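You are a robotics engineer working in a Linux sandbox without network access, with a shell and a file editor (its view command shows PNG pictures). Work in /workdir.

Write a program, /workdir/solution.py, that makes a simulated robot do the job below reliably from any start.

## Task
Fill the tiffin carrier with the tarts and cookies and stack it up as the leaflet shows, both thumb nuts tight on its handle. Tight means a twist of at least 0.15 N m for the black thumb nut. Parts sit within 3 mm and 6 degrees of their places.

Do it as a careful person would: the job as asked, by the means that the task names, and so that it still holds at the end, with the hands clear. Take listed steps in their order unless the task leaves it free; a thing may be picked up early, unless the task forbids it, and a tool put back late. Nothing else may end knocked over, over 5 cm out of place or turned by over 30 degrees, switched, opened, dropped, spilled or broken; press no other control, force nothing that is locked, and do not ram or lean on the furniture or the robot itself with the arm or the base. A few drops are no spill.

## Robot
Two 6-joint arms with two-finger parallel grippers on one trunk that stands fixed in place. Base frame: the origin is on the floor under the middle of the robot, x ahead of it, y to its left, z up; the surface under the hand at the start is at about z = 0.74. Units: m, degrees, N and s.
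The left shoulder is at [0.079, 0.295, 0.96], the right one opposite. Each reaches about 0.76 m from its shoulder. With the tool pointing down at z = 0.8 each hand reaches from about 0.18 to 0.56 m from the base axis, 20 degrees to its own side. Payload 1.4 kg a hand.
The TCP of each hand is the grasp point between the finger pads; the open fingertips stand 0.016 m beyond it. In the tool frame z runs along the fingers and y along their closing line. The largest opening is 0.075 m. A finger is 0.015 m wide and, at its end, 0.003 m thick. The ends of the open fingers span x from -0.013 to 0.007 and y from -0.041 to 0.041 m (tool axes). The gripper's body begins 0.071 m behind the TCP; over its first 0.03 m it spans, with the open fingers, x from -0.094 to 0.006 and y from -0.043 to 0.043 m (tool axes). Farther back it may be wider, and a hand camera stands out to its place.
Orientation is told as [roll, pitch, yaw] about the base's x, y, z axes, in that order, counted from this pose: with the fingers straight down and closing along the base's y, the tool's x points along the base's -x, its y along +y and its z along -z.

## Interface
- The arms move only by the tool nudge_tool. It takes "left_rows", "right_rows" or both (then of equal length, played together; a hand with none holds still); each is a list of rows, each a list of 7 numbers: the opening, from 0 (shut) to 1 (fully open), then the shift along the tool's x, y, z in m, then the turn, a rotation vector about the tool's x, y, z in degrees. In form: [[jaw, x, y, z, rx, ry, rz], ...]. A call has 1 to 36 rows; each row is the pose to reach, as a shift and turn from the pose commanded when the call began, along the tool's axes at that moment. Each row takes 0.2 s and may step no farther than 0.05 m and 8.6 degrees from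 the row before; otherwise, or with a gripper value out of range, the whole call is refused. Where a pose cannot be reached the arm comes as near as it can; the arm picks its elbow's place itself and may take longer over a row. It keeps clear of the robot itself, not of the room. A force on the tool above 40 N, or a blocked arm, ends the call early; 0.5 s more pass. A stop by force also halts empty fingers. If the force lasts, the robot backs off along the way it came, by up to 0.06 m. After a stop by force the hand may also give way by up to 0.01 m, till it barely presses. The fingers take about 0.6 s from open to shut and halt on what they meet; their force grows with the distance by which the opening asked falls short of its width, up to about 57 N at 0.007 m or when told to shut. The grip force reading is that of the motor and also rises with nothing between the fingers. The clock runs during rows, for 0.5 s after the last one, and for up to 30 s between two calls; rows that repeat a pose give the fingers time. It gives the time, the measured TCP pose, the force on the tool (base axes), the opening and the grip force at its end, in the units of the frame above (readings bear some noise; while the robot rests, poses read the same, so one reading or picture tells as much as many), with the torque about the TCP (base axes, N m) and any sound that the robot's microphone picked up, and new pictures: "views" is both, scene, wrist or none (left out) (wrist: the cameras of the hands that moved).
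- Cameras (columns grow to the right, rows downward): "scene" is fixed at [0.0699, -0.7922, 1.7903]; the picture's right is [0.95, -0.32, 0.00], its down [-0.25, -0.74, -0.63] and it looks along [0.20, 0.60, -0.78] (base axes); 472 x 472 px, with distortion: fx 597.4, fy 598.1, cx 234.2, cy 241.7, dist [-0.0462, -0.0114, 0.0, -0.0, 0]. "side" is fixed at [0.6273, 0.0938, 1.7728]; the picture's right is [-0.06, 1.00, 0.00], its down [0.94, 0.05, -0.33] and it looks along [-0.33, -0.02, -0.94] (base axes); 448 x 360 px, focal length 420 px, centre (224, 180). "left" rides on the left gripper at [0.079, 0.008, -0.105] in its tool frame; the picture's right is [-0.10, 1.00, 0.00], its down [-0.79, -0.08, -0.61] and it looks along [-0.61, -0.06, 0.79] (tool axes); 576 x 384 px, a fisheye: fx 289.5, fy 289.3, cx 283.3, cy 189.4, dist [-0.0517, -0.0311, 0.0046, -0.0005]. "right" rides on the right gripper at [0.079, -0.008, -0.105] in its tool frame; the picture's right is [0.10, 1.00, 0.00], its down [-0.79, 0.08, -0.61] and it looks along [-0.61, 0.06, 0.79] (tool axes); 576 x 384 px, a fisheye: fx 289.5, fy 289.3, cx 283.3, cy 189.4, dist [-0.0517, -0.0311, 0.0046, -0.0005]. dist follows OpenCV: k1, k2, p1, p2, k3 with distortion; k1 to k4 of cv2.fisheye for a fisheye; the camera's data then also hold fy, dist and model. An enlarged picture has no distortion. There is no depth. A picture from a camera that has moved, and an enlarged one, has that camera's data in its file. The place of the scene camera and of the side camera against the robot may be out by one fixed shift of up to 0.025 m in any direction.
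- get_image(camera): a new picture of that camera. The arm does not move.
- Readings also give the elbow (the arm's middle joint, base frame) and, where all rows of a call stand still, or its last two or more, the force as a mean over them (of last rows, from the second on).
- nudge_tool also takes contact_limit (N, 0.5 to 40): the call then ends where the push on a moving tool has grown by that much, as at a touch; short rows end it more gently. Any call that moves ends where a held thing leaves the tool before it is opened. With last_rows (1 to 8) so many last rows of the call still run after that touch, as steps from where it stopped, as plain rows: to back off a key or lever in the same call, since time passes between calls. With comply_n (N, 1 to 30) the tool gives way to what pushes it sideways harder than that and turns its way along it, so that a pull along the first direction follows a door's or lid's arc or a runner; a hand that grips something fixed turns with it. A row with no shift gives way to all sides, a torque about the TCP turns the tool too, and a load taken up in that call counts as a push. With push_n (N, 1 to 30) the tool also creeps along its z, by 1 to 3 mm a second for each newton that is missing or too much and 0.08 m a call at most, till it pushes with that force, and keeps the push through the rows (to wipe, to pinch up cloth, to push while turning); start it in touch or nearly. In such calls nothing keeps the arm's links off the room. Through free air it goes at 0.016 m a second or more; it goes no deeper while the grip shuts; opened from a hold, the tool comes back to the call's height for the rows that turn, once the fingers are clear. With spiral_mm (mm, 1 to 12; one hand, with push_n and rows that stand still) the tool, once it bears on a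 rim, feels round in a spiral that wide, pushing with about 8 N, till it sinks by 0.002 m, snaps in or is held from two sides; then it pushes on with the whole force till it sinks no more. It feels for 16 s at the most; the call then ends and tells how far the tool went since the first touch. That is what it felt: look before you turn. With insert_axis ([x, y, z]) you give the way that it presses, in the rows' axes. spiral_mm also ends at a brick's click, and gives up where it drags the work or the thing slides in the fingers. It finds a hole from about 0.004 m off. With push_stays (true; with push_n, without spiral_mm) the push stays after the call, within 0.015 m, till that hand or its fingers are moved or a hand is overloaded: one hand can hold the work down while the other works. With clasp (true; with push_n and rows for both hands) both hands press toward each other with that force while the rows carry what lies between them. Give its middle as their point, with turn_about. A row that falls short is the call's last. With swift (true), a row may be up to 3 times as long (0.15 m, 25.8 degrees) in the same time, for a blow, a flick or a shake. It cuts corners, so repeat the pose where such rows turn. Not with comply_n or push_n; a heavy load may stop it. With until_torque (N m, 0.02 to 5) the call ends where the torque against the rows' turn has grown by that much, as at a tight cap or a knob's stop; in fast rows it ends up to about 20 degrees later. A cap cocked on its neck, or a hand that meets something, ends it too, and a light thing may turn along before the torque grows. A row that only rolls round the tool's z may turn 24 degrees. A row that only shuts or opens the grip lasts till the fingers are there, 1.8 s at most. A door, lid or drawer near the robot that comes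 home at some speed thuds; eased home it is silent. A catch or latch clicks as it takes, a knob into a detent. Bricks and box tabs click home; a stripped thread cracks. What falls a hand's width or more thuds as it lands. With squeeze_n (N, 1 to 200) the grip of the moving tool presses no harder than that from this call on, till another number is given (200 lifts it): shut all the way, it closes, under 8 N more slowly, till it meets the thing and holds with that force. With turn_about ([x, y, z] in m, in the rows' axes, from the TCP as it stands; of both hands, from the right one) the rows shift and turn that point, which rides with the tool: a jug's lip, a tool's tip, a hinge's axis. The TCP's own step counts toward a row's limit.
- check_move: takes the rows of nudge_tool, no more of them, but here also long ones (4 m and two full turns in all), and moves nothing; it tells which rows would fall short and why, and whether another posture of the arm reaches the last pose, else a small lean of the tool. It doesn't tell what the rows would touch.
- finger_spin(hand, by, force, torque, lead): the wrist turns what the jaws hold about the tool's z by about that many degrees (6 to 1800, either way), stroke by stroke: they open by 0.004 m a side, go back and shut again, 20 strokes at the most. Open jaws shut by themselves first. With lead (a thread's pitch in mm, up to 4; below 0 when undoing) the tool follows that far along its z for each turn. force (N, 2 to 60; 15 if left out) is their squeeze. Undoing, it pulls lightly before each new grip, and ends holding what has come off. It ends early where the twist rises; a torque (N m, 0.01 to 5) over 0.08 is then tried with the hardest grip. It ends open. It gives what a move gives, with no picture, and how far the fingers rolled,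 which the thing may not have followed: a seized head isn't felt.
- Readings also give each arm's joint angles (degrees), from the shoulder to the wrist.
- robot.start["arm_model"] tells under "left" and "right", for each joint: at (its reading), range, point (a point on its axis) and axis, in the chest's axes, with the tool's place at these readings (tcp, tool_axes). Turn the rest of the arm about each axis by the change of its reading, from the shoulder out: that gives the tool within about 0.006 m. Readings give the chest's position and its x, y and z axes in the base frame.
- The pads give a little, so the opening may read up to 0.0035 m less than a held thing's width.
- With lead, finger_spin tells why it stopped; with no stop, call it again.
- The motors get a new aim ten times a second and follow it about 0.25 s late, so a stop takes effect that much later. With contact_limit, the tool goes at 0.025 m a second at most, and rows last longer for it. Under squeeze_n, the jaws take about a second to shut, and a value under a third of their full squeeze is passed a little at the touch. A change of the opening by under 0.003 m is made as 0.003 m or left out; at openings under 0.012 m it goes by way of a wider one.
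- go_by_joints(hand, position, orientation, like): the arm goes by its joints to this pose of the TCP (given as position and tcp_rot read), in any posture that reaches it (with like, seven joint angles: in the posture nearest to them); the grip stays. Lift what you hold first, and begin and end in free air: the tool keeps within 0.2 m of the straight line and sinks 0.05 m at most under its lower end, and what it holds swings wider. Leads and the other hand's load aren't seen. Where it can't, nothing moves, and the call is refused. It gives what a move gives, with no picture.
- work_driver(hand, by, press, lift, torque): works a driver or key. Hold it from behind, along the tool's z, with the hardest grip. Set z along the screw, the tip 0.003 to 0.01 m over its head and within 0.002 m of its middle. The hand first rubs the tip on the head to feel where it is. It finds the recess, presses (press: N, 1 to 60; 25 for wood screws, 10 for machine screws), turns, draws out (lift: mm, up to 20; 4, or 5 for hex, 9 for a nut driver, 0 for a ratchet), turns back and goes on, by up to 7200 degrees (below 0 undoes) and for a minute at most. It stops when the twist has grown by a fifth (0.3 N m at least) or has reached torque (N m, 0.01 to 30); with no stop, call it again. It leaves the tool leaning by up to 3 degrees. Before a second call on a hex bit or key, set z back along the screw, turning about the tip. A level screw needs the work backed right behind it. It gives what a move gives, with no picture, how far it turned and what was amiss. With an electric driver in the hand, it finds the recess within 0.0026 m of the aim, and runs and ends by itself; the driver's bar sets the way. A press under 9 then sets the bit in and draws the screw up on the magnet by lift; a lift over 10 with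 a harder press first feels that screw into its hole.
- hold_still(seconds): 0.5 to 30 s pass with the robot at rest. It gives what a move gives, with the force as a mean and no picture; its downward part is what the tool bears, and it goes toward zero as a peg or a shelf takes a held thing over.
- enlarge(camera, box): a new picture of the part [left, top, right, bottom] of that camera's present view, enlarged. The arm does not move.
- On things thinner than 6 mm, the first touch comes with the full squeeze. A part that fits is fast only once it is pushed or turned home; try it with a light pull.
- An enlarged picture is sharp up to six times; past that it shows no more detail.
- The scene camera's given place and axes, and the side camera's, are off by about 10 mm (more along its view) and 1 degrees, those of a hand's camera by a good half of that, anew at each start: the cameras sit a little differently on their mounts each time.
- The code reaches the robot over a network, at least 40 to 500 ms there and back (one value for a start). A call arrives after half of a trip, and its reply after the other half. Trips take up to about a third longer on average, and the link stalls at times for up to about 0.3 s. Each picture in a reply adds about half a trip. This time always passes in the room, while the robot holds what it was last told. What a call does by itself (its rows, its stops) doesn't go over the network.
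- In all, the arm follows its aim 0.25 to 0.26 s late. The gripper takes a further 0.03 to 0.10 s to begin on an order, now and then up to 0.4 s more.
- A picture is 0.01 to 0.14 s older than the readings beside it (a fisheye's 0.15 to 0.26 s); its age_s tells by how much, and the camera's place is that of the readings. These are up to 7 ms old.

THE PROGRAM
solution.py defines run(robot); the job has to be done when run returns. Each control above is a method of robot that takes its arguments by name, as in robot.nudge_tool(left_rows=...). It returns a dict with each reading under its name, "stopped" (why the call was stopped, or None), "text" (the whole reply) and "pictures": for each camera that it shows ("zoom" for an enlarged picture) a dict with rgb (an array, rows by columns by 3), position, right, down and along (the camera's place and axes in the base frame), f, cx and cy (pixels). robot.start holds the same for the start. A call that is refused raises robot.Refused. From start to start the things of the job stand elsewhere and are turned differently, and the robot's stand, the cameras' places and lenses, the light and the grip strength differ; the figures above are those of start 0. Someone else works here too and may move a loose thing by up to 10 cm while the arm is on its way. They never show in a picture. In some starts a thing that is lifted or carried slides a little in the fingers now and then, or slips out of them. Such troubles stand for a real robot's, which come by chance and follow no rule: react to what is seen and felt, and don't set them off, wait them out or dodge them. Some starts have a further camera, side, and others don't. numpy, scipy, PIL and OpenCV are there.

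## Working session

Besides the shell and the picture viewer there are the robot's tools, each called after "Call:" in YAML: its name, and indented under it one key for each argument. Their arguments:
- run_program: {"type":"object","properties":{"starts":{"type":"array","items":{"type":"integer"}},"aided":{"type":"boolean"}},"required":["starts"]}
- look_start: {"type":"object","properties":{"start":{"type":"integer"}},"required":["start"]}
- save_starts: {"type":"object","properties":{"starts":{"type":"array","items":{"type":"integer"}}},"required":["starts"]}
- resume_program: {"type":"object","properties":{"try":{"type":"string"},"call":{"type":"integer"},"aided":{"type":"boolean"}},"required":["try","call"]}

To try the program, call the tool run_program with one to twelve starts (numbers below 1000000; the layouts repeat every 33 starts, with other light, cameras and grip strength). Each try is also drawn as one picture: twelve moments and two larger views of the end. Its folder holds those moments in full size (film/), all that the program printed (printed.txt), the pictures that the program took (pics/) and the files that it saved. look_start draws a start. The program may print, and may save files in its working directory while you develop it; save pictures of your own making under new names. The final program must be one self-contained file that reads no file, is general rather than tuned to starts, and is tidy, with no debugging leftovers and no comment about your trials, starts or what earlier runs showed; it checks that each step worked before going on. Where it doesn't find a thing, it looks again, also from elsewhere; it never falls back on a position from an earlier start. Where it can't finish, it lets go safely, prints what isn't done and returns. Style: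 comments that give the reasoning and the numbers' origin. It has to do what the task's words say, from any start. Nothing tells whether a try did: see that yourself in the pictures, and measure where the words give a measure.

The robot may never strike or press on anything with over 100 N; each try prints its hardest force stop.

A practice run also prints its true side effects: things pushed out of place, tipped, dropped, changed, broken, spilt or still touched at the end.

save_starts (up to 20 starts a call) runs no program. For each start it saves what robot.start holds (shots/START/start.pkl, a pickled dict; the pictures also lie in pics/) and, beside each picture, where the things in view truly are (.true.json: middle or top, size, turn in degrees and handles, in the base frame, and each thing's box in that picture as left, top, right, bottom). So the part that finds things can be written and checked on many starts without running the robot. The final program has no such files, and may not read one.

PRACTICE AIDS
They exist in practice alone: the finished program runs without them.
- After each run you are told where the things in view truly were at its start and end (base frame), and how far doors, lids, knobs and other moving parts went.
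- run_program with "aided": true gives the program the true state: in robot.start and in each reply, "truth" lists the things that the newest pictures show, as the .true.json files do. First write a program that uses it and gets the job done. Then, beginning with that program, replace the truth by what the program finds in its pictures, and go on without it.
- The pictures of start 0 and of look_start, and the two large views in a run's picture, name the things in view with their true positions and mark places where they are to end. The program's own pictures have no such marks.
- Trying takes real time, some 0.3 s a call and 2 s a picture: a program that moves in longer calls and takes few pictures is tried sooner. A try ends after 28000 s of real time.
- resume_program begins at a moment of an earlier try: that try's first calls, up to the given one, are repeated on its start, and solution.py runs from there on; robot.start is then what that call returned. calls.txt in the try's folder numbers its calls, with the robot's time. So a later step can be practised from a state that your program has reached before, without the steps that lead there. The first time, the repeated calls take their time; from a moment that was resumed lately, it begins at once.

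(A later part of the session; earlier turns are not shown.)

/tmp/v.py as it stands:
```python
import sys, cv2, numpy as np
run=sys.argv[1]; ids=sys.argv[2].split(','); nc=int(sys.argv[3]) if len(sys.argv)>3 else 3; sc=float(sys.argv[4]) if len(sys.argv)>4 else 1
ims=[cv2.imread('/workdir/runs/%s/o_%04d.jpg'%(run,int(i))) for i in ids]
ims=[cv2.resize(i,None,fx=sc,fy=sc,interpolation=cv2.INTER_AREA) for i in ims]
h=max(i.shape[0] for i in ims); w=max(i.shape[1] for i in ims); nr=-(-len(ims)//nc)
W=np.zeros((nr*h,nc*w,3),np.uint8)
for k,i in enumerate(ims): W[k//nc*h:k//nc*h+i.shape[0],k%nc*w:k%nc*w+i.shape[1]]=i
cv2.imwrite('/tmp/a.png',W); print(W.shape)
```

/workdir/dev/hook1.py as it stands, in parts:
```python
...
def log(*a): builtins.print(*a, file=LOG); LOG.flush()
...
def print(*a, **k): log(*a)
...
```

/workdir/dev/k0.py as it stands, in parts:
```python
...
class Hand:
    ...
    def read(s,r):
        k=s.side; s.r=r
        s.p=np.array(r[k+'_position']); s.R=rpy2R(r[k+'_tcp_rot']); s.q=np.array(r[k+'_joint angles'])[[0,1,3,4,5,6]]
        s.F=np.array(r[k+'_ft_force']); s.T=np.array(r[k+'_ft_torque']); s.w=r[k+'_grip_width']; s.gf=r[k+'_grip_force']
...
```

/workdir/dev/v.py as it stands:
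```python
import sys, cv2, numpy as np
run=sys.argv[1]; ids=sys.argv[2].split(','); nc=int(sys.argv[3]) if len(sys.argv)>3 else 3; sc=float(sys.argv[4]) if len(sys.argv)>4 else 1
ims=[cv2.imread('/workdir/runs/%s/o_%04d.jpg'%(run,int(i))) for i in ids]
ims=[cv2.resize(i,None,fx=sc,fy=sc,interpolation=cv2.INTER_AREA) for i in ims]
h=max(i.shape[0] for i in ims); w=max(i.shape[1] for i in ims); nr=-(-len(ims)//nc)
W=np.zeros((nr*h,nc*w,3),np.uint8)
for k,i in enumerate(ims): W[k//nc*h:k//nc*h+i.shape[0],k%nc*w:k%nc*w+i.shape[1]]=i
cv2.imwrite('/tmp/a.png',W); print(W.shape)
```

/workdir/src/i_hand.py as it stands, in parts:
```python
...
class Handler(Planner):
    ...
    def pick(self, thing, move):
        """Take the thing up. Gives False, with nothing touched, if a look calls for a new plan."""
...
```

```bash
cd /workdir && grep -h "RES" runs/03[346]_start1/log.txt | cut -c1-200; cat dev/x20.py; grep -h "grip 0.0" runs/035_start*/log.txt | awk '$5>15 && $5<29 {printf "%s/%s ", $5,$7}'; sed -n 1,12p runs/039_start44/calls.txt; sed -n 74,78p runs/039_start44/calls.txt; sed -n 199,203p runs/039_start44/calls.txt
```

```text
PRESS chocolate 4
PRESS pineapple 8
PRESS pineapple 12
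RES 0.5 chocolate 28.1/0.9 hold 28.1/1.0 up 28.1/1.2 press 28.1/0.7 rub 28.1/0.2 41.0/0.0
RES 0.5 chocolate 25.6/2.4 hold 25.6/2.4 up 25.6/3.1 press 25.6/2.4 rub 25.6/2.7 41.8/0.0
RES 0.5 chocolate 26.3/2.2 hold 26.3/2.4 up 26.3/2.6 press 26.3/2.6 rub 26.3/2.0 41.0/0.0
RES 0.5 chocolate 24.8/4.3 hold 24.8/3.3 up 24.8/4.0 press 24.8/3.0 rub 24.8/4.1 41.0/0.1
RES 0.5 chocolate 28.1/1.2 hold 28.1/1.0 up 28.1/1.1 press 28.1/1.8 rub 28.1/1.2 41.0/0.0
RES 0.5 chocolate 26.6/1.8 hold 26.6/1.6 up 26.6/1.5 press 26.6/2.0 rub 26.6/2.3 41.8/0.0
RES -0.4 pineapple 27.0/1.6 hold 27.0/1.2 up 27.0/1.6 press 27.0/1.7 rub 27.0/1.8 41.0/0.0
RES -0.4 pineapple 24.8/3.8 hold 24.8/3.9 up 24.8/3.7 press 24.8/3.4 rub 24.8/3.8 41.8/0.0
RES -0.4 pineapple 25.6/2.5 hold 25.6/2.8 up 25.6/2.9 press 25.6/2.8 rub 25.6/3.1 41.4/0.1
RES -0.4 pineapple 25.2/2.9 hold 25.2/2.9 up 25.2/3.1 press 25.2/3.3 rub 25.2/3.1 41.0/0.2
RES -0.4 pineapple 25.6/2.4 hold 25.6/2.3 up 25.6/2.7 press 25.6/2.3 rub 25.6/1.9 41.8/0.1
RES -0.4 pineapple 25.2/3.6 hold 25.2/2.9 up 25.2/2.5 press 25.2/2.6 rub 25.2/3.3 41.4/0.1
RES 1.0 pineapple 28.4/0.4 hold 28.4/0.2 up 28.4/0.7 press 28.4/1.1 rub 28.4/0.6 41.4/0.0
RES 1.0 pineapple 25.2/2.7 hold 25.2/3.2 up 25.2/3.6 press 25.2/2.6 rub 25.2/3.6 41.0/0.0
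RES 1.0 pineapple 25.6/1.6 hold 25.6/3.0 up 25.6/2.3 press 25.6/2.7 rub 25.6/2.4 41.8/0.1
RES 1.0 pineapple 25.2/3.4 hold 25.2/2.8 up 25.2/3.4 press 25.2/2.9 rub 25.2/3.2 41.4/0.1
RES 1.0 pineapple 23.8/5.3 hold 23.8/5.5 up 23.8/4.7 press 23.8/5.3 rub 23.8/5.0 41.8/0.0
RES 1.0 pineapple 26.3/1.6 hold 26.3/1.7 up 26.3/1.7 press 26.3/2.2 rub 26.3/2.0 41.4/0.1
RES None pineapple 25.9/1.7 up 25.9/2.9 press 25.9/2.9 rub 25.9/2.6 41.8/0.2
RES None pineapple 25.6/2.8 up 25.6/3.4 press 25.6/3.0 rub 25.6/3.4 41.4/0.1
RES None pineapple 25.2/2.7 up 25.2/3.0 press 25.2/3.1 rub 25.2/3.2 41.0/0.1
RES None pineapple 24.8/3.3 up 24.8/3.5 press 24.8/3.4 rub 24.8/3.4 41.0/0.1
RES None pineapple 25.9/2.0 up 25.9/1.5 press 26.3/1.3 rub 26.3/2.0 41.0/0.1
RES None pineapple 26.6/1.8 up 26.6/2.3 press 26.6/1.9 rub 26.6/1.6 41.8/0.1
RES 0.0 cashew 25.2/3.0 hold 25.2/2.9 up 25.2/3.2 press 25.2/2.4 rub 25.2/3.3 41.0/0.1
RES 0.0 cashew 24.8/3.3 hold 24.8/3.1 up 24.8/3.1 press 24.8/3.3 rub 24.8/4.2 41.0/0.1
RES 0.0 cashew 24.1/4.4 hold 24.1/5.1 up 24.1/4.3 press 24.1/5.1 rub 24.1/4.8 41.0/0.0
RES 0.0 cashew 26.6/1.7 hold 26.6/1.9 up 26.6/1.5 press 26.6/1.4 rub 26.6/1.7 41.8/0.2
RES 0.0 cashew 25.2/3.2 hold 25.2/2.8 up 25.2/2.6 press 25.2/3.9 rub 25.2/3.1 41.0/0.0
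RES 0.0 cashew 24.8/3.2 hold 24.8/3.5 up 24.8/3.3 press 24.8/3.5 rub 24.8/3.3 41.0/0.0
RES 26.3 200 0 chocolate 26.3/1.8! up 26.3/1.7 seen False press 26.3/2.5 41.4/0.0
RES 26.3 200 0 chocolate 26.6/1.8 up 26.6/1.4 seen False press 26.6/1.8 41.8/0.0
RES 26.3 200 0 chocolate 25.9/2.2! up 25.9/2.3 seen False press 25.9/2.6 41.8/0.0
RES 26.3 200 0 chocolate 26.3/1.8! up 26.3/2.2 seen False press 26.3/1.8 41.0/0.0
RES 26.3 200 0 chocolate 26.6/1.0 up 26.6/1.9 seen False press 26.6/1.5 41.4/0.1
RES 26.3 3 0 pineapple 25.2/2.6! up 25.2/2.7 seen False press 25.2/3.6 41.0/0.2
RES 26.3 3 0 pineapple 24.8/6.9! up 26.6/0.1 seen False press 26.6/0.1 41.8/0.1
RES 26.3 3 0 pineapple 25.9/0.2 up 25.9/0.3 seen False press 25.6/0.5 41.8/0.0
RES 26.3 3 0 pineapple 26.6/0.1 up 26.6/0.1 seen False press 26.6/0.0 41.8/0.1
RES 26.3 3 0 pineapple 27.0/0.2 up 27.0/0.1 seen False press 27.0/0.1 41.0/0.1
RES 26.3 200 1 cashew 26.3/1.5! up 26.3/1.8 seen True press 26.3/2.9 41.4/0.1
RES 26.3 200 1 cashew 26.6/2.0 up 26.6/2.0 seen True press 26.6/1.5 41.8/0.1
RES 26.3 200 1 cashew 25.6/3.1! up 25.6/2.6 seen True press 25.6/2.8 41.8/0.1
RES 26.3 200 1 cashew 25.9/2.1! up 25.9/2.2 seen True press 25.9/2.4 41.8/0.1
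RES 26.3 200 1 cashew 25.9/1.8! up 25.9/2.6 seen True press 25.9/2.0 41.8/0.1
RES 25.8 200 1 pineapple 26.3/1.8 up 26.3/2.5 seen False press 26.3/1.8 41.0/0.0
RES 25.8 200 1 pineapple 25.6/3.0! up 25.6/3.1 seen False press 25.6/3.5 41.4/0.0
RES 25.8 200 1 pineapple 25.9/2.7! up 25.9/1.9 seen False press 25.9/2.8 41.8/0.1
RES 25.8 200 1 pineapple 26.3/2.4 up 26.3/1.7 seen False press 26.3/2.5 41.0/0.0
RES 25.8 200 1 pineapple 25.2/3.1! up 25.2/3.4 seen False press 25.2/2.8 41.0/0.1
def run(robot):
    global RESUME
    if robot.start['t'] < 1:
        J = make(robot); J.first_survey(); checkpoint(J); return
    RESUME = '/workdir/runs/032_start1/ck_0030.pkl'
    J = make(robot); L, R = J.arms; rb = L.robot
    def st(arm): return '%.1f/%.1f%s' % (arm.width * 1000, arm.reply[arm.side + '_grip_force'], '!' if arm.reply['stopped'] else '')
    # the stand
    J.go(L, tool([.25, .11, .9], 0, 0), NUT_OPENING)
    for yaw, tilt in ((0, 0), (0, -10), (0, -20), (0, -30), (-30, -20), (30, -20), (-60, -20), (-90, 0), (-150, 20), (-180, 20), (-180, 35), (-135, 35)):
        a, b = .13, .23; why = ''
        for _ in range(6):
            m = (a + b) / 2; T = flat([m, .11, TABLE]) @ Grasp((0, 0, 12), yaw, tilt, 6, 0, 0).T; S = inv(L.read) @ T
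            t = robot.check_move(left_rows=[[.5, *np.round(pos(S), 5).tolist(), *np.round(Rotation.from_matrix(S[:3, :3]).as_rotvec(degrees=True), 3).tolist()]])['text']; rb.n += 1
            if 'fall short' in t: a = m; why = t
            else: b = m
        T = flat([b, .11, TABLE]) @ Grasp((0, 0, 12), yaw, tilt, 6, 0, 0).T
        log('BODY', yaw, tilt, '%.4f' % b, 'my clearance %.4f' % Gripper.at(.0375).clearance(T, BODY), 'margin %.1f' % L.margin(T), why[40:130])
    # position grips
    for xy, target, sq, ramp in (((.555, -.18), 26.3, 200, 0), ((.538, -.037), 26.3, 3, 0), ((.23, -.247), 26.3, 200, 1), ((.548, .03), 25.8, 200, 1)):
        t = min(J.loose, key=lambda t: norm(pos(t.T)[:2] - xy)); t.examined = True
        m = [m for m in J.takes(t, t.T) if m.arm.side == 'right'][0]; arm, g = m.arm, m.grasp; t.T = m.start
        J.go(arm, raised(t.T @ g.T, CLOSE), g.opening)
        for k in range(5):
            if not J.look_at_part(arm, t): log('lost'); break
            P = t.T @ g.T; arm.follow([P], pace=.01, shake=True, rest=0); out = []
            if ramp: arm.grip(.032, rows=2, squeeze_n=sq)
            arm.grip(target * MM, rows=3, squeeze_n=sq); out.append(st(arm))
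            arm.follow([raised(P, .03)], pace=.01); out.append('up ' + st(arm))
            u = t.at(raised(t.T, .03)); out.append('seen %s' % refit(u, arm.look(u.corners(.01)), [3, 3, 3, 3, 3, 3], None))
            arm.follow([raised(P, -.003)], pace=.005, shake=True); out.append('press ' + st(arm))
            arm.follow([raised(P, .001)], pace=.005); arm.grip(g.opening); out.append(st(arm))
            arm.follow([raised(P, CLOSE)], pace=.01, rest=0)
            log('RES', target, sq, ramp, t.name, ' '.join(out))
        arm.follow([raised(arm.T, .04)])
    # the camera's height: come down beside a pastry with a flat hand
    t = min(J.loose, key=lambda t: norm(pos(t.T)[:2] - [.625, -.089])); t.examined = True
    for tilt in (56, 62):
        P = flat([.63, -.125, TABLE], 17) @ Grasp((0, 0, 13.4), 0, tilt, 5.5, 0, 0).T
        log('clear', Gripper.at(.041).clearance(P, J.balls()), Gripper.at(.041).lowest(P) - TABLE, R.margin(P))
        J.go(R, raised(P, .05), .041)
        for h in range(36, -6, -3):
            R.follow([raised(P, h * MM)], pace=.004, rest=2, shake=True)
            u = t.at(t.T.copy()); ok = J.look_at_part(R, u)
            log('CAM', tilt, h, 'off', f1(d6(raised(P, h * MM), R.T)), 'F', R.reply['right_ft_force'], 'table seems', ok, '%.1f' % ((u.T[2, 3] - TABLE) * 1000), 'lowest corner %.1f' % ((apply(R.T, Gripper.at(.041).corners)[:, 2].min() - u.T[2, 3]) * 1000))
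            if R.reply['right_ft_force'][2] > 8: break
        R.follow([raised(R.T, .05)])
23.8/4.6 25.6/2.3 24.4/4.2 25.9/2.3 27.7/0.9 28.1/1.1 27.9/1.1 28.1/1.3 28.4/0.5 25.8/2.5 25.3/2.8 23.2/6.0 24.4/4.7 26.2/1.5 28.3/0.9 27.2/1.2 25.5/1.2 23.7/5.2 27.9/0.9 18.8/57.8 22.5/27.3 23.0/27.7 22.5/44.5 22.5/45.2 22.7/45.2 22.8/45.3 28.1/0.8 28.4/0.8 28.1/0.2 28.4/0.5 27.4/1.4 24.1/4.2 22.0/11.9 21.2/2.1 27.7/0.8 28.1/0.7 28.1/0.3 25.6/2.4 28.4/0.5 28.1/1.1 24.5/4.4 26.6/1.4 18.7/57.1 22.7/28.2 28.0/1.3 26.4/1.7 28.1/0.9 23.9/4.7 28.1/1.3 28.3/0.4 27.2/1.8 25.6/1.7 27.4/1.1 28.3/0.5 28.5/0.6 23.9/4.6 25.5/2.6 28.1/1.1 25.3/3.0 24.9/3.4 23.9/5.1 18.6/57.8 23.0/28.7 23.0/25.7 23.0/39.5 22.8/39.6 22.6/39.3 22.6/40.1 22.8/39.8 22.6/40.5 22.8/39.9 23.0/40.4 23.0/39.3 22.8/40.4 22.6/40.6 22.4/39.4 22.8/40.0 22.8/40.6 22.6/40.5 22.8/39.7 22.6/40.2 22.8/40.1 22.6/40.2 22.6/40.0 22.6/39.4 22.8/39.2 22.6/40.2 22.8/40.1 22.4/40.0 22.4/39.5 22.4/40.0 22.6/40.5 22.8/40.3 22.8/40.4 23.0/39.6 22.8/40.1 22.6/40.4 22.2/40.1 22.6/39.8 22.8/40.2 22.4/40.2 22.8/40.2 22.4/39.8 22.8/40.2 22.4/40.0 22.6/39.5 1 4.8 s nudge_tool
2 10.2 s nudge_tool
3 10.6 s get_image
4 15.5 s nudge_tool
5 15.8 s get_image
6 20.0 s nudge_tool
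7 20.3 s get_image
8 24.7 s nudge_tool
9 25.0 s get_image
10 30.4 s nudge_tool
11 30.7 s get_image
12 36.1 s nudge_tool
74 230.8 s nudge_tool
75 231.2 s enlarge
76 233.7 s nudge_tool
77 236.2 s nudge_tool
78 236.5 s enlarge
199 576.1 s nudge_tool
200 576.5 s enlarge
201 579.1 s nudge_tool
202 581.5 s nudge_tool
203 581.8 s enlarge
```

```bash
cd /workdir && cat > dev/p.sh <<'EOF'
#!/bin/bash
# p.sh RUN from to
awk -v a=$2 -v b=$3 '{n=$1; if ($1=="=====") n=$NF; gsub(/\[/,"",n)} n+0>=a && !f {f=1} n+0>b && f {exit} f' /workdir/runs/$1/log.txt | cut -c1-${W:-200} | grep -v "${X:-^ stock}"
EOF
chmod +x dev/p.sh; dev/p.sh 039_start50 30 66; python dev/v.py 039_start50 40,46,49,54,57,61 3 0.6; ls runs/039_start50/o_*
```

```text
===== seat_base [] 34
===== stack ['green'] 34
 34 pick green at 421.8 249.1 740.0 lean 0 left cost 4.9 yaw -81 tilt 40 -> 536.9 -48.8 748.0 lean 0 yaw -1 tilt 40
   37 fit green 0.80 d 1.2 0.5 0.1 -0.1 0.3 -0.2
   39 fit green 0.80 d 0.1 -0.5 -0.5 0.1 0.4 0.1
   41 grip 0.0 -> 2.0 F 60.4
   43 fit green 0.84 d 1.0 0.5 0.1 0.3 -0.1 -0.4
      in hand 0.3 0.4 -0.8 0.2 0.3 0.4
   45 fit base 0.70 d -0.3 -1.3 4.8 -0.4 -0.1 0.2
   45 fit green 0.84 d 0.1 -0.2 0.4 -0.0 0.2 0.1
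      in hand -0.1 0.2 -1.0 0.2 0.5 0.3
       TRUE base [0.537, -0.046] -91.0 offs 
   48 fit base 0.72 d 0.7 0.4 0.3 -0.5 -0.3 -0.1
   48 fit green 0.83 d 1.0 -0.1 -0.2 -0.0 -0.2 -0.0
      in hand -0.7 0.1 -0.3 0.2 0.3 0.2
       TRUE base [0.537, -0.046] -91.0 offs 
      misses -0.4 -0.1 1.7 -0.4 -0.0 0.9
   50 fit base 0.71 d -0.3 -0.4 -0.3 -0.4 -0.2 0.0
   50 fit green 0.82 d -0.2 -0.4 -0.2 -0.0 -0.0 0.5
      in hand -0.4 -0.3 -0.3 -0.1 0.3 -0.2
       TRUE base [0.537, -0.046] -91.0 offs 
      misses -1.1 -0.3 -2.3 -1.1 -1.2 -2.1
   53 fit base 0.70 d 0.2 0.3 -0.1 -0.4 -0.3 0.2
   53 fit green 0.83 d 0.5 0.3 -0.1 -0.0 0.1 -0.4
      in hand -0.8 -0.0 0.1 0.1 0.4 0.1
       TRUE base [0.537, -0.046] -91.0 offs 
      misses 0.6 -0.4 5.3 0.6 0.7 5.1
   55 fit base 0.71 d -0.4 -0.7 0.2 -0.4 -0.2 -0.3
   55 fit green 0.82 d -0.5 -0.0 0.1 0.0 -0.0 -0.3
      in hand -0.5 -0.1 -0.3 0.2 0.4 0.4
       TRUE base [0.537, -0.046] -91.0 offs 
      misses -0.0 -1.3 -5.0 -0.0 0.0 -4.9
   57 fit base 0.49 d -0.3 0.2 -0.0 -0.0 -0.0 -0.1
   57 fit green 0.00 d 0.0 0.0 0.0 0.0 0.0 0.0  FAILED
      in hand -0.5 -0.1 -0.3 0.2 0.4 0.4
Setback with the green tier: the green is not to be seen in the hand.
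===== recover [] 57
   59 fit green 0.00 d 0.0 0.0 0.0 0.0 0.0 0.0  FAILED
      in hand -0.5 -0.1 -0.3 0.2 0.4 0.4
   61 fit green 0.82 d -0.1 0.2 -0.2 -0.0 -0.0 0.3
      in hand -0.3 0.1 -0.2 0.1 0.3 0.1
Setback with the green tier: something lies where the green was to go.
===== recover [] 61
   63 fit green 0.81 d -0.0 -0.1 -0.1 0.1 0.2 0.7
      in hand -0.2 0.1 -0.2 -0.4 0.5 -0.3
Setback with the green tier: there is no place to set the green down.
===== recover [] 63
   65 fit green 0.81 d 0.2 0.0 0.0 0.0 0.0 0.1
      in hand -0.4 0.1 -0.1 -0.5 0.5 -0.3
Setback with the green tier: there is no place to set the green down.
===== recover [] 65
runs/039_start50/o_0037.jpg
runs/039_start50/o_0039.jpg
runs/039_start50/o_0043.jpg
runs/039_start50/o_0045.jpg
runs/039_start50/o_0048.jpg
runs/039_start50/o_0050.jpg
runs/039_start50/o_0053.jpg
runs/039_start50/o_0055.jpg
runs/039_start50/o_0057.jpg
runs/039_start50/o_0059.jpg
runs/039_start50/o_0061.jpg
runs/039_start50/o_0063.jpg
runs/039_start50/o_0065.jpg
runs/039_start50/o_0067.jpg
runs/039_start50/o_0069.jpg
runs/039_start50/o_0071.jpg
runs/039_start50/o_0073.jpg
runs/039_start50/o_0075.jpg
runs/039_start50/o_0077.jpg
runs/039_start50/o_0079.jpg[ WARN:0@0.008] global loadsave.cpp:275 findDecoder imread_('/workdir/runs/039_start50/o_0040.jpg'): can't open/read file: check file path/integrity
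[ WARN:0@0.008] global loadsave.cpp:275 findDecoder imread_('/workdir/runs/039_start50/o_0046.jpg'): can't open/read file: check file path/integrity
[ WARN:0@0.008] global loadsave.cpp:275 findDecoder imread_('/workdir/runs/039_start50/o_0049.jpg'): can't open/read file: check file path/integrity
[ WARN:0@0.008] global loadsave.cpp:275 findDecoder imread_('/workdir/runs/039_start50/o_0054.jpg'): can't open/read file: check file path/integrity
Traceback (most recent call last):
  File "/workdir/dev/v.py", line 4, in <module>
    ims=[cv2.resize(i,None,fx=sc,fy=sc,interpolation=cv2.INTER_AREA) for i in ims]
         ~~~~~~~~~~^^^^^^^^^^^^^^^^^^^^^^^^^^^^^^^^^^^^^^^^^^^^^^^^^
cv2.error: OpenCV(4.12.0) /io/opencv/modules/imgproc/src/resize.cpp:4208: error: (-215:Assertion failed) !ssize.empty() in function 'resize'
```

```bash
cd /workdir && python dev/v.py 039_start50 55,57,59,61 2 0.8; grep -A1 "^5[4-9] \|^6[01] " runs/039_start50/calls.log | cut -c1-200
```

```text
(922, 922, 3)
54 left rows 20 pos [0.5137, -0.0442, 0.8609] rot [0.1, -39.6, -0.7] F [-1.1, 0.1, -0.7] w 2.0 gf 60.2 
56 left rows 19 pos [0.5137, -0.0447, 0.7707] rot [-0.1, -39.6, -0.2] F [0.3, -1.3, 0.4] w 2.0 gf 60.1 {'contact_limit': 12}
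      follow  off 0.7 -0.1 -0.3 -0.2 -0.1 -0.2
58 left rows 3 pos [0.5137, -0.0447, 0.7706] rot [-0.1, -39.6, -0.2] F [-0.1, -0.9, 0.2] w 2.0 gf 60.4 
60 left rows 29 pos [0.463, 0.2097, 0.7979] rot [-0.1, -38.8, 1.0] F [-0.9, -0.2, -1.3] w 2.0 gf 59.8 
      follow shake off -3.3 -1.2 -3.6 -0.2 0.3 0.4
```

View /tmp/a.png

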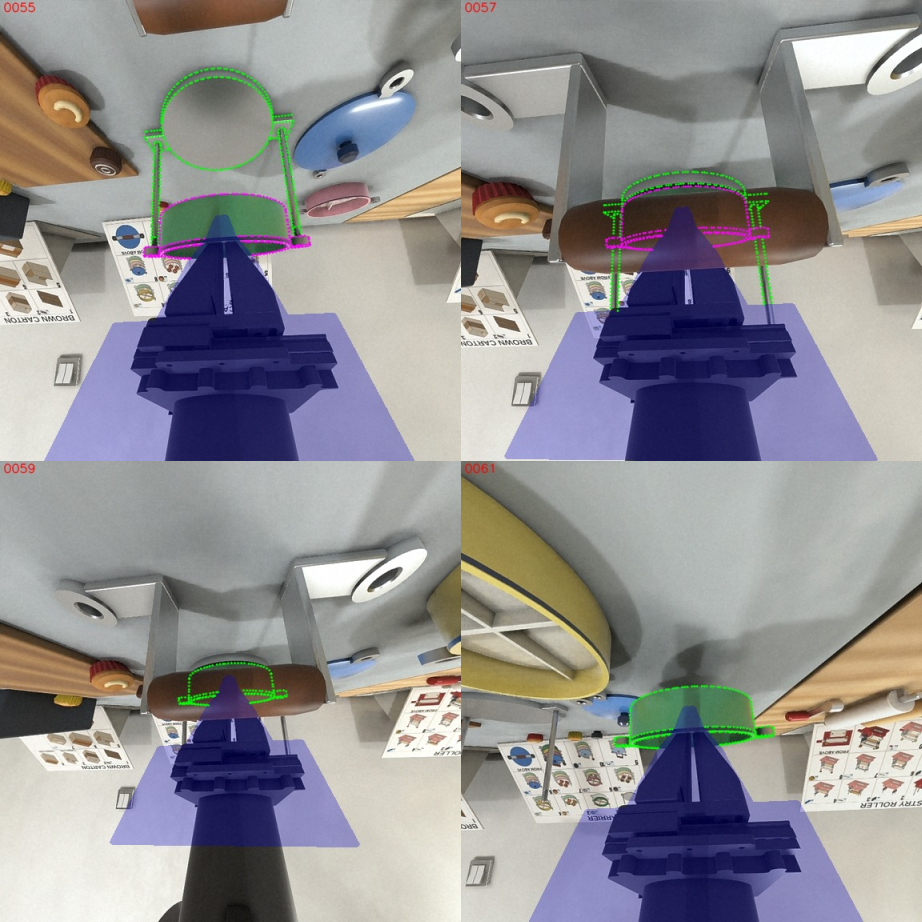

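```bash
cd /workdir && X="in hand\|vs truth" W=420 dev/p.sh 039_start56 252 350 | grep -v "examine chocolate doubt 0.00"
```

```text
   254 examine chocolate doubt 0.05 -> chocolate lean 0 score 0.41 lead 0.02 d -2.8 -1.7 7.7 (0.4s)
 254 pick chocolate at 673.8 -97.9 744.1 lean 1 right cost 5.6 yaw 23 tilt 46 -> 383.5 138.1 785.1 lean 1 yaw 37 tilt 47
   258 fit chocolate 0.68 d -3.6 -1.5 -0.5 -0.0 0.4 0.0
   260 fit chocolate 0.66 d -1.3 -0.1 0.9 0.5 -0.9 -0.0
   263 fit chocolate 0.70 d 0.4 -0.2 -0.2 0.6 -1.2 -0.0
  [264 nudge_tool] stopped in row 3 (right hand): the held thing left the tool; the commanded pose is now the measured one
   264 grip 26.4 -> 23.8 F 4.9
   266 fit chocolate 0.50 d -0.2 2.4 -0.2 -1.2 6.6 0.1
   268 fit base 0.64 d -0.3 1.5 4.8 0.7 0.3 -0.3
   268 fit chocolate 0.38 d 1.7 -1.4 -0.6 0.6 1.9 0.1
   274 fit base 0.71 d -0.7 0.1 -0.5 0.7 0.5 0.1
   274 fit chocolate 0.42 d -2.6 2.5 0.8 -3.8 2.7 -0.1
   278 fit base 0.74 d -0.1 -0.4 0.3 0.7 0.6 -0.0
   278 fit chocolate 0.46 d 0.2 -0.6 6.8 -1.4 1.3 0.0
   282 grip 35.4 -> 35.5 F 0.0
   284 fit base 0.67 d 0.9 0.1 0.2 0.8 0.1 -0.2
   284 fit chocolate 0.12 d -10.3 -4.6 -0.1 0.0 -0.0 -0.0  FAILED
Setback with the four chocolate pastries: the chocolate is not to be seen in the tier.
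===== recover [] 284
 stock 360.0 118.0 87.5 pink 618.0 458.0 740.0 0.00; lid 578.0 306.0 740.0 0.00; handle 494.0 128.0 740.0 0.00; chocolate 670.0 -100.0 740.0 0.01; nut 308.0 300.0 740.0 0.04; nut 290.0 60.0 740.0 0.04; cashew 434.0 -196.0 740.0 0.09; cashew 378.0 -228.0 740.0 0.10; chocolate 428.0 -68.0 748.0 0.11; cashew 480.0 -44.0 748.0 0.11; cashew 658.0 606.0 740.0 0.63; chocolate 548.0 4.0 748.0 0.18; cashew 436.0 -138.0 748.0 
===== review [] 320
   323 fit base 0.66 d -1.1 -1.3 4.3 -0.6 0.1 -0.0
   329 fit base 0.71 d 1.1 -0.4 0.3 -0.3 0.1 -0.1
   335 fit base 0.67 d -0.9 -0.4 -2.4 -0.5 0.0 0.2
   filling   off: 
===== put_in ['chocolate'] 339
 339 pick chocolate at 670.0 -100.0 740.0 lean 0 right cost 4.0 yaw 15 tilt 40 -> 382.4 137.7 784.0 lean 1 yaw 43 tilt 40
   342 examine chocolate doubt 0.01 -> chocolate lean 84 score 0.52 lead 0.07 d 8.2 3.6 -3.1 (0.4s)
   346 examine chocolate doubt 0.01 -> chocolate lean 84 score 0.36 lead 0.04 d -1.7 -3.2 5.5 (0.9s)
Setback with the four chocolate pastries: no hand can bring the chocolate to its place.
===== recover [] 346
 stock 360.0 118.0 87.5 pink 618.0 458.0 740.0 0.00; lid 578.0 306.0 740.0 0.00; handle 492.0 126.0 740.0 0.00; chocolate 668.0 -100.0 740.0 0.04; nut 306.0 300.0 740.0 0.03; cashew 436.0 -196.0 740.0 0.08; nut 288.0 62.0 740.0 0.05; cashew 378.0 -228.0 740.0 0.09; cashew 434.0 -136.0 748.0 0.08; chocolate 430.0 -66.0 748.0 0.12; cashew 480.0 -44.0 748.0 0.13; chocolate 548.0 6.0 748.0 0.15; cashew 658.0 608.0 740.0 
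```

```bash
cd /workdir && X="in hand\|vs truth\|^ stock" dev/p.sh 039_start60 30 42; echo ...;  X="in hand\|vs truth" W=330 dev/p.sh 039_start60 262 390 | grep -v "examine chocolate doubt 0.00"
```

```text
===== seat_base [] 34
===== stack ['green'] 34
 34 pick green at 397.8 455.2 740.0 lean 0 left cost 3.1 yaw 85 tilt 10 -> 534.0 139.3 748.0 lean 0 yaw -7 tilt 10
   37 fit green 0.11 d 10.6 9.9 -1.0 -0.3 -0.1 4.8  FAILED
Setback with the green tier: the green is not at its place.
===== recover [] 38
...
   263 fit base 0.80 d 1.6 -1.7 1.1 -0.6 -0.0 0.1
   264 examine pineapple doubt 0.00 -> pineapple lean 0 score 0.69 lead 0.26 d -1.3 -0.9 -1.8 (0.5s)
   264 fit pineapple 0.69 d 0.1 0.3 -0.1 -0.0 -0.0 0.0
   265 examine pineapple doubt 0.00 -> pineapple lean 2 score 0.66 lead 0.18 d -1.7 -0.2 -2.9 (0.6s)
   265 fit pineapple 0.68 d 0.0 -0.1 -0.1 0.0 -0.0 0.0
   266 examine pineapple doubt 0.00 -> pineapple lean 0 score 0.70 lead 0.29 d -1.4 0.9 -2.5 (1.1s)
   266 fit pineapple 0.67 d 0.0 0.1 -0.1 0.0 0.0 -0.0
   267 examine pineapple doubt 0.00 -> pineapple lean 2 score 0.72 lead 0.29 d 0.5 0.5 -1.8 (1.3s)
   267 fit pineapple 0.69 d -0.0 0.3 -0.1 -0.0 -0.1 0.0
   filling -23.0 -21.1 11.6 | -22.5 23.7 11.8 | 23.0 -20.6 12.1 | 23.2 21.9 12.2  off: 
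===== stack ['yellow'] 267
 267 pick yellow at 368.0 300.0 740.0 lean 0 left cost 1.4 yaw -88 tilt 10 -> 526.2 141.9 781.6 lean 1 yaw -14 tilt 10
   269 fit yellow 0.80 d 1.3 2.4 2.0 -0.2 0.1 -0.1
   271 fit yellow 0.79 d -0.2 0.1 0.2 -0.3 0.1 -0.0
   273 grip 0.0 -> 2.2 F 54.6
   275 fit yellow 0.79 d 1.1 -0.1 -0.2 -0.1 0.1 -0.1
   277 fit base 0.66 d -3.9 1.7 0.1 -0.2 0.2 -4.0
   277 fit yellow 0.82 d 0.9 -0.8 -0.1 -0.0 0.2 -0.1
       TRUE base [0.519, 0.143] -107.0 offs 2.2 1.4 2.0 1.4
   280 fit base 0.67 d -1.2 -0.5 0.4 -0.1 -0.3 -0.4
   280 fit yellow 0.83 d 0.0 -0.0 0.6 -0.1 0.0 0.0
       TRUE base [0.519, 0.143] -107.0 offs 2.2 1.4 2.0 1.4
      misses 0.3 -1.4 4.0 0.3 -2.5 4.6
   282 fit base 0.67 d 0.3 0.2 -0.1 -0.1 -0.2 -0.3
   282 fit yellow 0.82 d 0.1 0.3 -0.2 -0.0 -0.1 0.0
       TRUE base [0.519, 0.143] -107.0 offs 2.2 1.4 2.0 1.4
      misses -0.3 0.1 3.3 -0.3 -0.3 3.3
   284 fit base 0.67 d -0.8 0.5 -0.4 -0.1 -0.1 0.2
   284 fit yellow 0.82 d -0.2 -0.5 -0.1 -0.0 0.1 -0.1
       TRUE base [0.519, 0.143] -107.0 offs 2.2 1.4 2.0 1.4
      misses -0.2 -0.5 -4.5 -0.2 -0.6 -4.4
   286 fit base 0.72 d -0.6 0.8 -0.1 -0.1 -0.0 0.1
   286 fit yellow 0.84 d -0.1 0.3 0.0 -0.1 0.0 0.0
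       TRUE base [0.519, 0.143] -107.0 offs 2.2 1.4 2.0 1.4
   288 grip 11.0 -> 11.2 F 0.0
   290 fit base 0.73 d 1.2 -0.4 0.3 -0.2 -0.2 0.3
   290 fit base 0.67 d -0.2 0.4 -0.0 0.1 -0.2 0.2
   290 fit yellow 0.84 d 0.2 -0.1 -0.2 -0.2 -0.0 -0.2
===== put_in ['chocolate'] 290
 290 pick chocolate at 306.0 -166.0 740.0 lean 0 left cost 3.4 yaw -60 tilt 30 -> 535.2 116.2 786.0 lean 0 yaw -63 tilt 30
   293 examine chocolate doubt 0.02 -> chocolate lean 1 score 0.73 lead 0.22 d -2.1 -0.4 7.0 (0.4s)
 293 pick chocolate at 303.8 -166.7 747.0 lean 1 left cost 3.1 yaw -63 tilt 31 -> 535.2 116.2 786.0 lean 0 yaw -63 tilt 30
   295 fit chocolate 0.78 d -0.4 1.1 0.8 -0.8 0.2 -0.0
   297 fit chocolate 0.75 d 0.0 -0.3 -0.3 -0.9 0.0 0.0
   299 fit chocolate 0.74 d 0.2 0.5 0.5 -1.3 -0.1 -0.0
   300 grip 26.4 -> 26.6 F 2.0
   302 fit chocolate 0.73 d 0.7 -0.2 1.0 -1.1 -0.8 0.4
   304 fit base 0.72 d 0.1 -1.1 -1.0 -0.6 -0.2 -0.7
   304 fit chocolate 0.80 d 0.5 0.1 -0.4 -0.9 -0.5 -0.4
   307 fit base 0.68 d -0.1 1.0 -0.0 -0.4 -0.1 0.4
   307 fit chocolate 0.75 d 0.6 0.8 0.2 -1.4 -0.6 0.5
   311 grip 35.4 -> 35.5 F 0.1
   313 fit base 0.78 d 0.4 0.2 0.2 -0.5 -0.2 -0.4
   313 fit chocolate 0.75 d 0.0 0.1 -0.0 -0.1 -0.1 -0.0
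===== put_in ['chocolate'] 313
 313 pick chocolate at 650.0 216.0 740.0 lean 0 left cost 3.9 yaw -15 tilt 40 -> 549.5 158.7 784.9 lean 1 yaw 27 tilt 40
   315 examine chocolate doubt 0.04 -> chocolate lean 1 score 0.69 lead 0.22 d -3.1 -2.1 2.9 (0.9s)
 315 pick chocolate at 647.1 213.8 742.9 lean 1 left cost 3.5 yaw -16 tilt 31 -> 549.5 158.7 784.9 lean 1 yaw 27 tilt 30
   317 fit chocolate 0.79 d 3.8 1.0 1.4 -0.1 -0.3 0.0
   319 fit chocolate 0.75 d 0.3 -0.3 -0.5 -0.1 -0.5 -0.0
   325 fit chocolate 0.73 d -0.7 0.2 -0.6 -0.0 0.0 0.0
  [326 nudge_tool] stopped in row 2 (left hand): the held thing left the tool; the commanded pose is now the measured one
   326 grip 26.4 -> 25.8 F 3.3
   328 fit chocolate 0.80 d -0.6 0.2 1.1 -0.8 -2.1 -1.0
   330 fit base 0.32 d -11.7 -4.2 -1.9 0.7 0.0 2.6  FAILED
Setback with the four chocolate pastries: the carrier is not at its place.
===== recover [] 330
   332 fit chocolate 0.78 d -0.3 -0.9 1.9 1.4 -1.4 -1.4
   334 fit chocolate 0.75 d -0.3 1.7 1.1 -0.6 -1.9 -0.8
   336 grip 35.4 -> 35.8 F 0.0
 stock 510.0 140.0 82.5 pink 656.0 518.0 740.0 0.00; lid 576.0 326.0 740.0 0.00; handle 422.0 134.0 740.0 0.00; nut 644.0 84.0 740.0 0.01; nut 312.0 186.0 740.0 0.02; chocolate 702.0 146.0 740.0 0.04; chocolate 376.0 78.0 740.0 0.06; chocolate 316.0 24.0 740.0 0.06; cashew 636.0 6.0 740.0 0.04; cashew 442.0 -228.0 740.0 0.04; ca
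===== review [] 371
   375 fit base 0.77 d -0.9 -0.2 3.9 -0.5 0.0 -1.1
   376 fit chocolate 0.78 d 0.1 0.3 0.0 -0.2 0.1 0.0
   filling -22.4 -21.8 41.8  off: 
===== put_in ['chocolate'] 379
 379 pick chocolate at 702.0 146.0 740.0 lean 0 left cost 7.5 yaw -30 tilt 47 -> 534.5 158.9 785.8 lean 0 yaw 21 tilt 47
   381 examine chocolate doubt 0.04 -> chocolate lean 1 score 0.42 lead 0.02 d 3.6 0.0 3.8 (0.8s)
   384 examine chocolate doubt 0.04 -> chocolate lean 155 score 0.45 lead 0.01 d 3.6 2.4 -2.1 (0.9s)
Setback with the four chocolate pastries: no hand can bring the chocolate to its place.
===== recover [] 384
 stock 508.0 142.0 80.0 pink 656.0 520.0 740.0 0.00; lid 576.0 326.0 740.0 0.00; handle 422.0 132.0 740.0 0.00; nut 644.0 84.0 740.0 0.01; nut 312.0 186.0 740.0 0.02; chocolate 702.0 146.0 740.0 0.06; chocolate 314.0 26.0 740.0 0.03; chocolate 376.0 78.0 740.0 0.04; cashew 636.0 6.0 740.0 0.04; cashew 710.0 8.0 740.0 0.04; cashe
```

```bash
cd /workdir && python - <<'EOF'
import cv2,numpy as np
L=[('039_start56',n) for n in (252,254,266,342,346)]+[('039_start60',n) for n in (37,330,381,384)]
ims=[]
for r,n in L:
    i=cv2.imread('runs/%s/o_%04d.jpg'%(r,n))
    ims.append(cv2.resize(i,(384,384),interpolation=cv2.INTER_AREA) if i is not None else np.zeros((384,384,3),np.uint8))
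cv2.imwrite('/tmp/a.png',np.vstack([np.hstack(ims[k:k+3]) for k in (0,3,6)]))
EOF
```

```text
[ WARN:0@0.007] global loadsave.cpp:275 findDecoder imread_('runs/039_start56/o_0252.jpg'): can't open/read file: check file path/integrity
```

View /tmp/a.png

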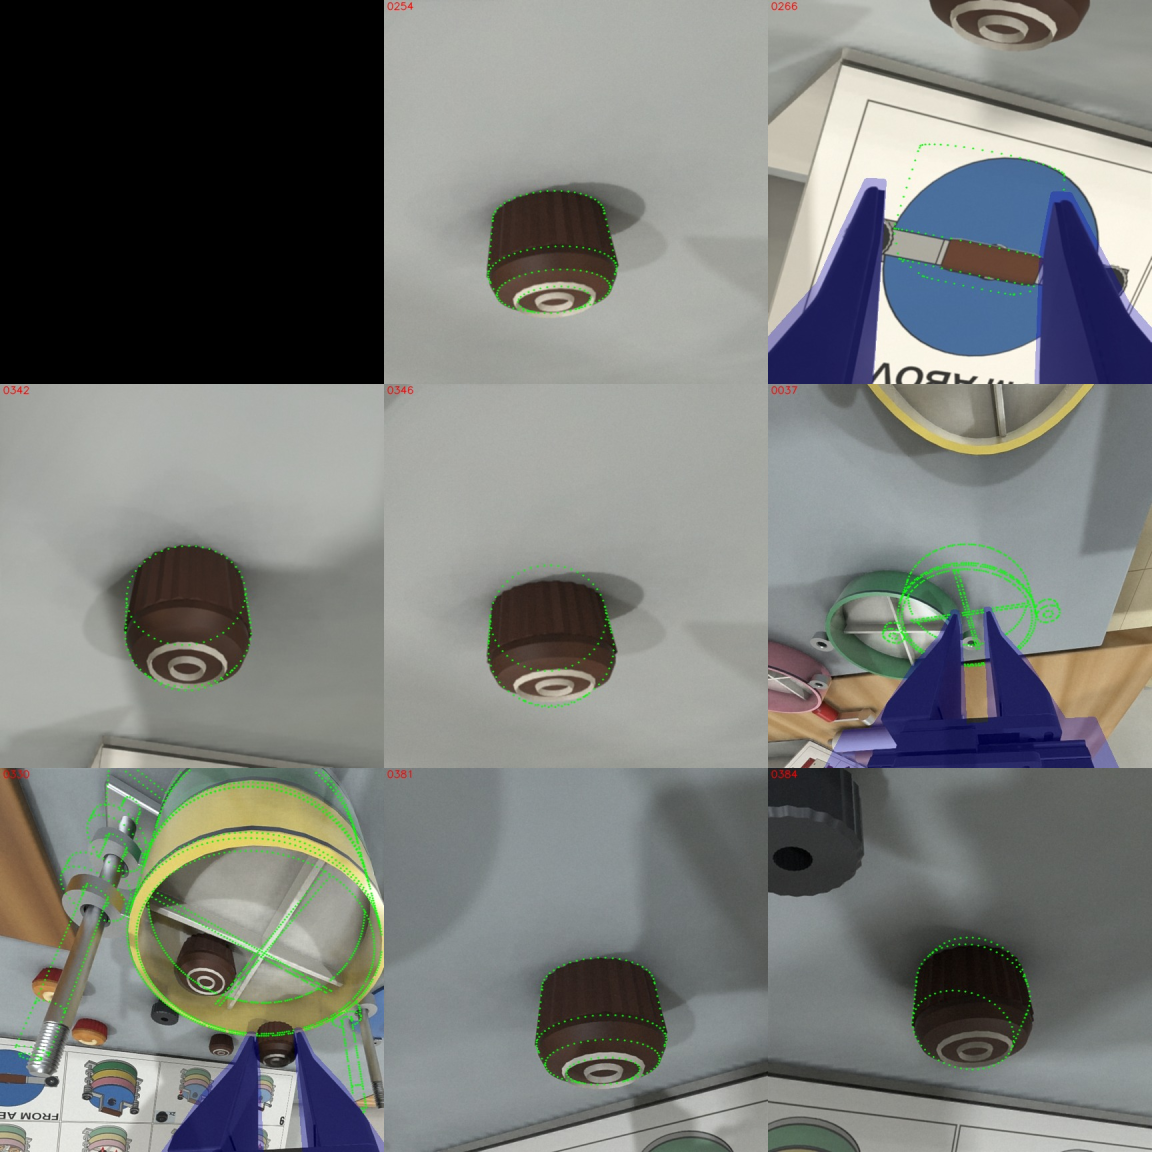

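```bash
cd /workdir && cat > dev/bumps.py <<'EOF'
import re,glob,sys
import numpy as np
for d in sorted(glob.glob('/workdir/runs/%s_start*'%sys.argv[1])):
    L=open(d+'/log.txt').read().split('\n'); last=None; pick=[]; print(d.split('/')[-1])
    for l in L:
        if ' pick ' in l: pick.append(l.strip()[:150])
        if l.startswith('====='): stage=l
        m=re.match(r'\s+(\d+) fit base ([\d.]+) d (.*)',l)
        if m:
            v=np.array(m[3].replace('FAILED','').split(),float)
            if abs(v[5])>2.2 or np.hypot(*v[:2])>7 or 'FAILED' in l: print('  ',last,'->',m[1],m[2],v,stage[6:],'|',pick[-1] if pick else '')
            last=m[1]
EOF
python dev/bumps.py 039 | cut -c1-270
```

```text
039_start33
   260 -> 274 0.43 [-5.3 -1.  -5.1 -0.4 -0.2 -5.2] stack ['yellow'] 264 | 264 pick yellow at 266.0 250.0 740.0 lean 0 left cost 1.6 yaw -80 tilt 20 -> 436.4 48.6 781.3 lean 1 yaw -94 tilt 21
   477 -> 491 0.59 [-1.1  2.   0.2 -0.6 -0.1 -3.1] stack ['pink'] 481 | 481 pick pink at 502.0 376.0 740.0 lean 0 left cost 1.0 yaw 0 tilt 10 -> 426.3 51.3 811.3 lean 1 yaw -103 tilt 11
   934 -> 939 0.58 [-0.2  1.7  0.8 -0.3 -0.4 -3.1] run_down [] 731 | 710 pick nut at 254.5 54.3 742.1 lean 1 left cost 0.6 yaw -60 tilt 10 -> 442.4 116.7 857.2 lean 0 yaw -16 tilt 10
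039_start34
   841 -> 847 0.64 [ 1.1 -2.4 -2.1 -0.3 -0.5 -4.8] run_down [] 672 | 647 pick nut at 168.5 108.1 741.1 lean 3 left cost 3.1 yaw -16 tilt -32 -> 405.8 34.3 855.8 lean 0 yaw -141 tilt -30
039_start35
   223 -> 227 0.77 [-6.3  5.1 -2.7 -0.3 -0.3  0.1] review [] 223 | 203 pick pineapple at 316.1 1.4 742.7 lean 1 left cost 7.7 yaw -56 tilt 31 -> 492.6 57.5 755.7 lean 1 yaw -134 tilt 31
   428 -> 444 0.75 [-4.3  6.3 -1.3  0.3 -0.2  0.4] put_in ['cashew'] 428 | 432 pick cashew at 657.4 -54.8 743.6 lean 1 right cost 2.9 yaw 14 tilt 41 -> 540.0 98.9 817.0 lean 1 yaw 42 tilt 40
039_start38
   491 -> 507 0.17 [-2.2 11.4  0.4  0.1  0.1 -2.4] put_in ['cashew'] 491 | 495 pick cashew at 643.7 22.3 742.2 lean 2 right cost 3.6 yaw 30 tilt 49 -> 485.0 146.4 814.6 lean 0 yaw 45 tilt 47
039_start41
   658 -> 677 0.75 [ 5.3  0.   1.6 -0.5 -0.5 -2.8] stack ['yellow'] 662 | 662 pick yellow at 392.0 198.0 740.0 lean 0 left cost 1.5 yaw -90 tilt 20 -> 534.3 42.6 782.5 lean 1 yaw 1 tilt 20
   1353 -> 1363 0.56 [-2.9  2.  -1.1 -0.  -0.  -3.5] tighten [] 1331 | 1085 pick nut at 281.9 144.4 746.1 lean 4 right cost 0.5 yaw 60 tilt 26 -> 537.5 -22.9 858.0 lean 0 yaw 43 tilt 30
039_start44
   468 -> 483 0.75 [-1.7  2.3 -1.5  0.2 -0.3  4.5] stack ['yellow'] 472 | 472 pick yellow at 306.0 118.0 740.0 lean 0 right cost 0.9 yaw 85 tilt 10 -> 440.7 -47.6 783.7 lean 1 yaw -0 tilt 9
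039_start50
039_start51
   304 -> 320 0.64 [3.8 2.5 1.1 0.1 0.3 4.1] stack ['yellow'] 308 | 308 pick yellow at 344.7 149.3 740.0 lean 0 right cost 1.1 yaw 90 tilt 20 -> 463.8 -7.7 779.9 lean 0 yaw -4 tilt 20
039_start56
   508 -> 556 0.66 [-1.3 -1.4  4.5 -0.6  0.1 -2.6] review [] 553 | 512 pick chocolate at 670.0 -100.0 740.0 lean 0 right cost 4.0 yaw 15 tilt 40 -> 382.6 137.8 783.9 lean 1 yaw 43 tilt 40
039_start59
   214 -> 218 0.83 [-7.   2.3 -1.2  0.   0.1  0.1] review [] 214 | 184 pick pineapple at 490.1 -60.8 753.3 lean 1 left cost 8.0 yaw -56 tilt 31 -> 504.5 79.0 757.5 lean 1 yaw -131 tilt 30
039_start60
   197 -> 203 0.70 [-8.5  4.4 -1.1 -0.4 -0.2 -6.4] put_in ['pineapple'] 201 | 201 pick pineapple at 554.0 117.9 755.7 lean 0 left cost 13.8 yaw -60 tilt 40 -> 554.1 114.6 755.8 lean 0 yaw -36 tilt 40
   263 -> 277 0.66 [-3.9  1.7  0.1 -0.2  0.2 -4. ] stack ['yellow'] 267 | 267 pick yellow at 368.0 300.0 740.0 lean 0 left cost 1.4 yaw -88 tilt 10 -> 526.2 141.9 781.6 lean 1 yaw -14 tilt 10
   313 -> 330 0.32 [-11.7  -4.2  -1.9   0.7   0.    2.6] put_in ['chocolate'] 313 | 315 pick chocolate at 647.1 213.8 742.9 lean 1 left cost 3.5 yaw -16 tilt 31 -> 549.5 158.7 784.9 lean 1 yaw 27 tilt 30
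   818 -> 824 0.50 [-0.6  1.2  5.1  0.1  0.2  2.9] put_in ['chocolate'] 798 | 798 pick chocolate at 521.0 114.2 787.0 lean 0 left cost 9.0 yaw -75 tilt 40 -> 518.4 112.1 787.0 lean 3 yaw -58 tilt 40
   824 -> 826 0.46 [-1.4 -5.6 -5.  -0.6  0.7 -3.4] put_in ['chocolate'] 824 | 824 pick chocolate at 529.5 157.3 787.0 lean 0 left cost 10.5 yaw 61 tilt 30 -> 529.1 162.8 789.0 lean 0 yaw 35 tilt 30
039_start65
   837 -> 842 0.43 [ 2.8 -0.3 -0.1  0.4  0.6 -2.6] put_in ['chocolate'] 826 | 826 pick chocolate at 406.1 -1.5 788.6 lean 0 left cost 8.0 yaw -43 tilt 20 -> 400.5 -4.7 786.0 lean 1 yaw -40 tilt 19
   860 -> 863 0.58 [-6.7  4.3  3.7  0.6  1.8  0.3] review [] 860 | 826 pick chocolate at 406.1 -1.5 788.6 lean 0 left cost 8.0 yaw -43 tilt 20 -> 400.5 -4.7 786.0 lean 1 yaw -40 tilt 19
   872 -> 874 0.51 [-1.   1.6  2.3 -0.1  0.3  3.5] put_in ['chocolate'] 867 | 867 pick chocolate at 445.5 -49.0 787.9 lean 0 left cost 5.3 yaw -46 tilt 40 -> 443.0 -48.7 787.0 lean 2 yaw -43 tilt 38
   874 -> 879 0.46 [ 0.9 -1.8 -3.1  0.2 -0.  -2.6] put_in ['chocolate'] 867 | 867 pick chocolate at 445.5 -49.0 787.9 lean 0 left cost 5.3 yaw -46 tilt 40 -> 443.0 -48.7 787.0 lean 2 yaw -43 tilt 38
```

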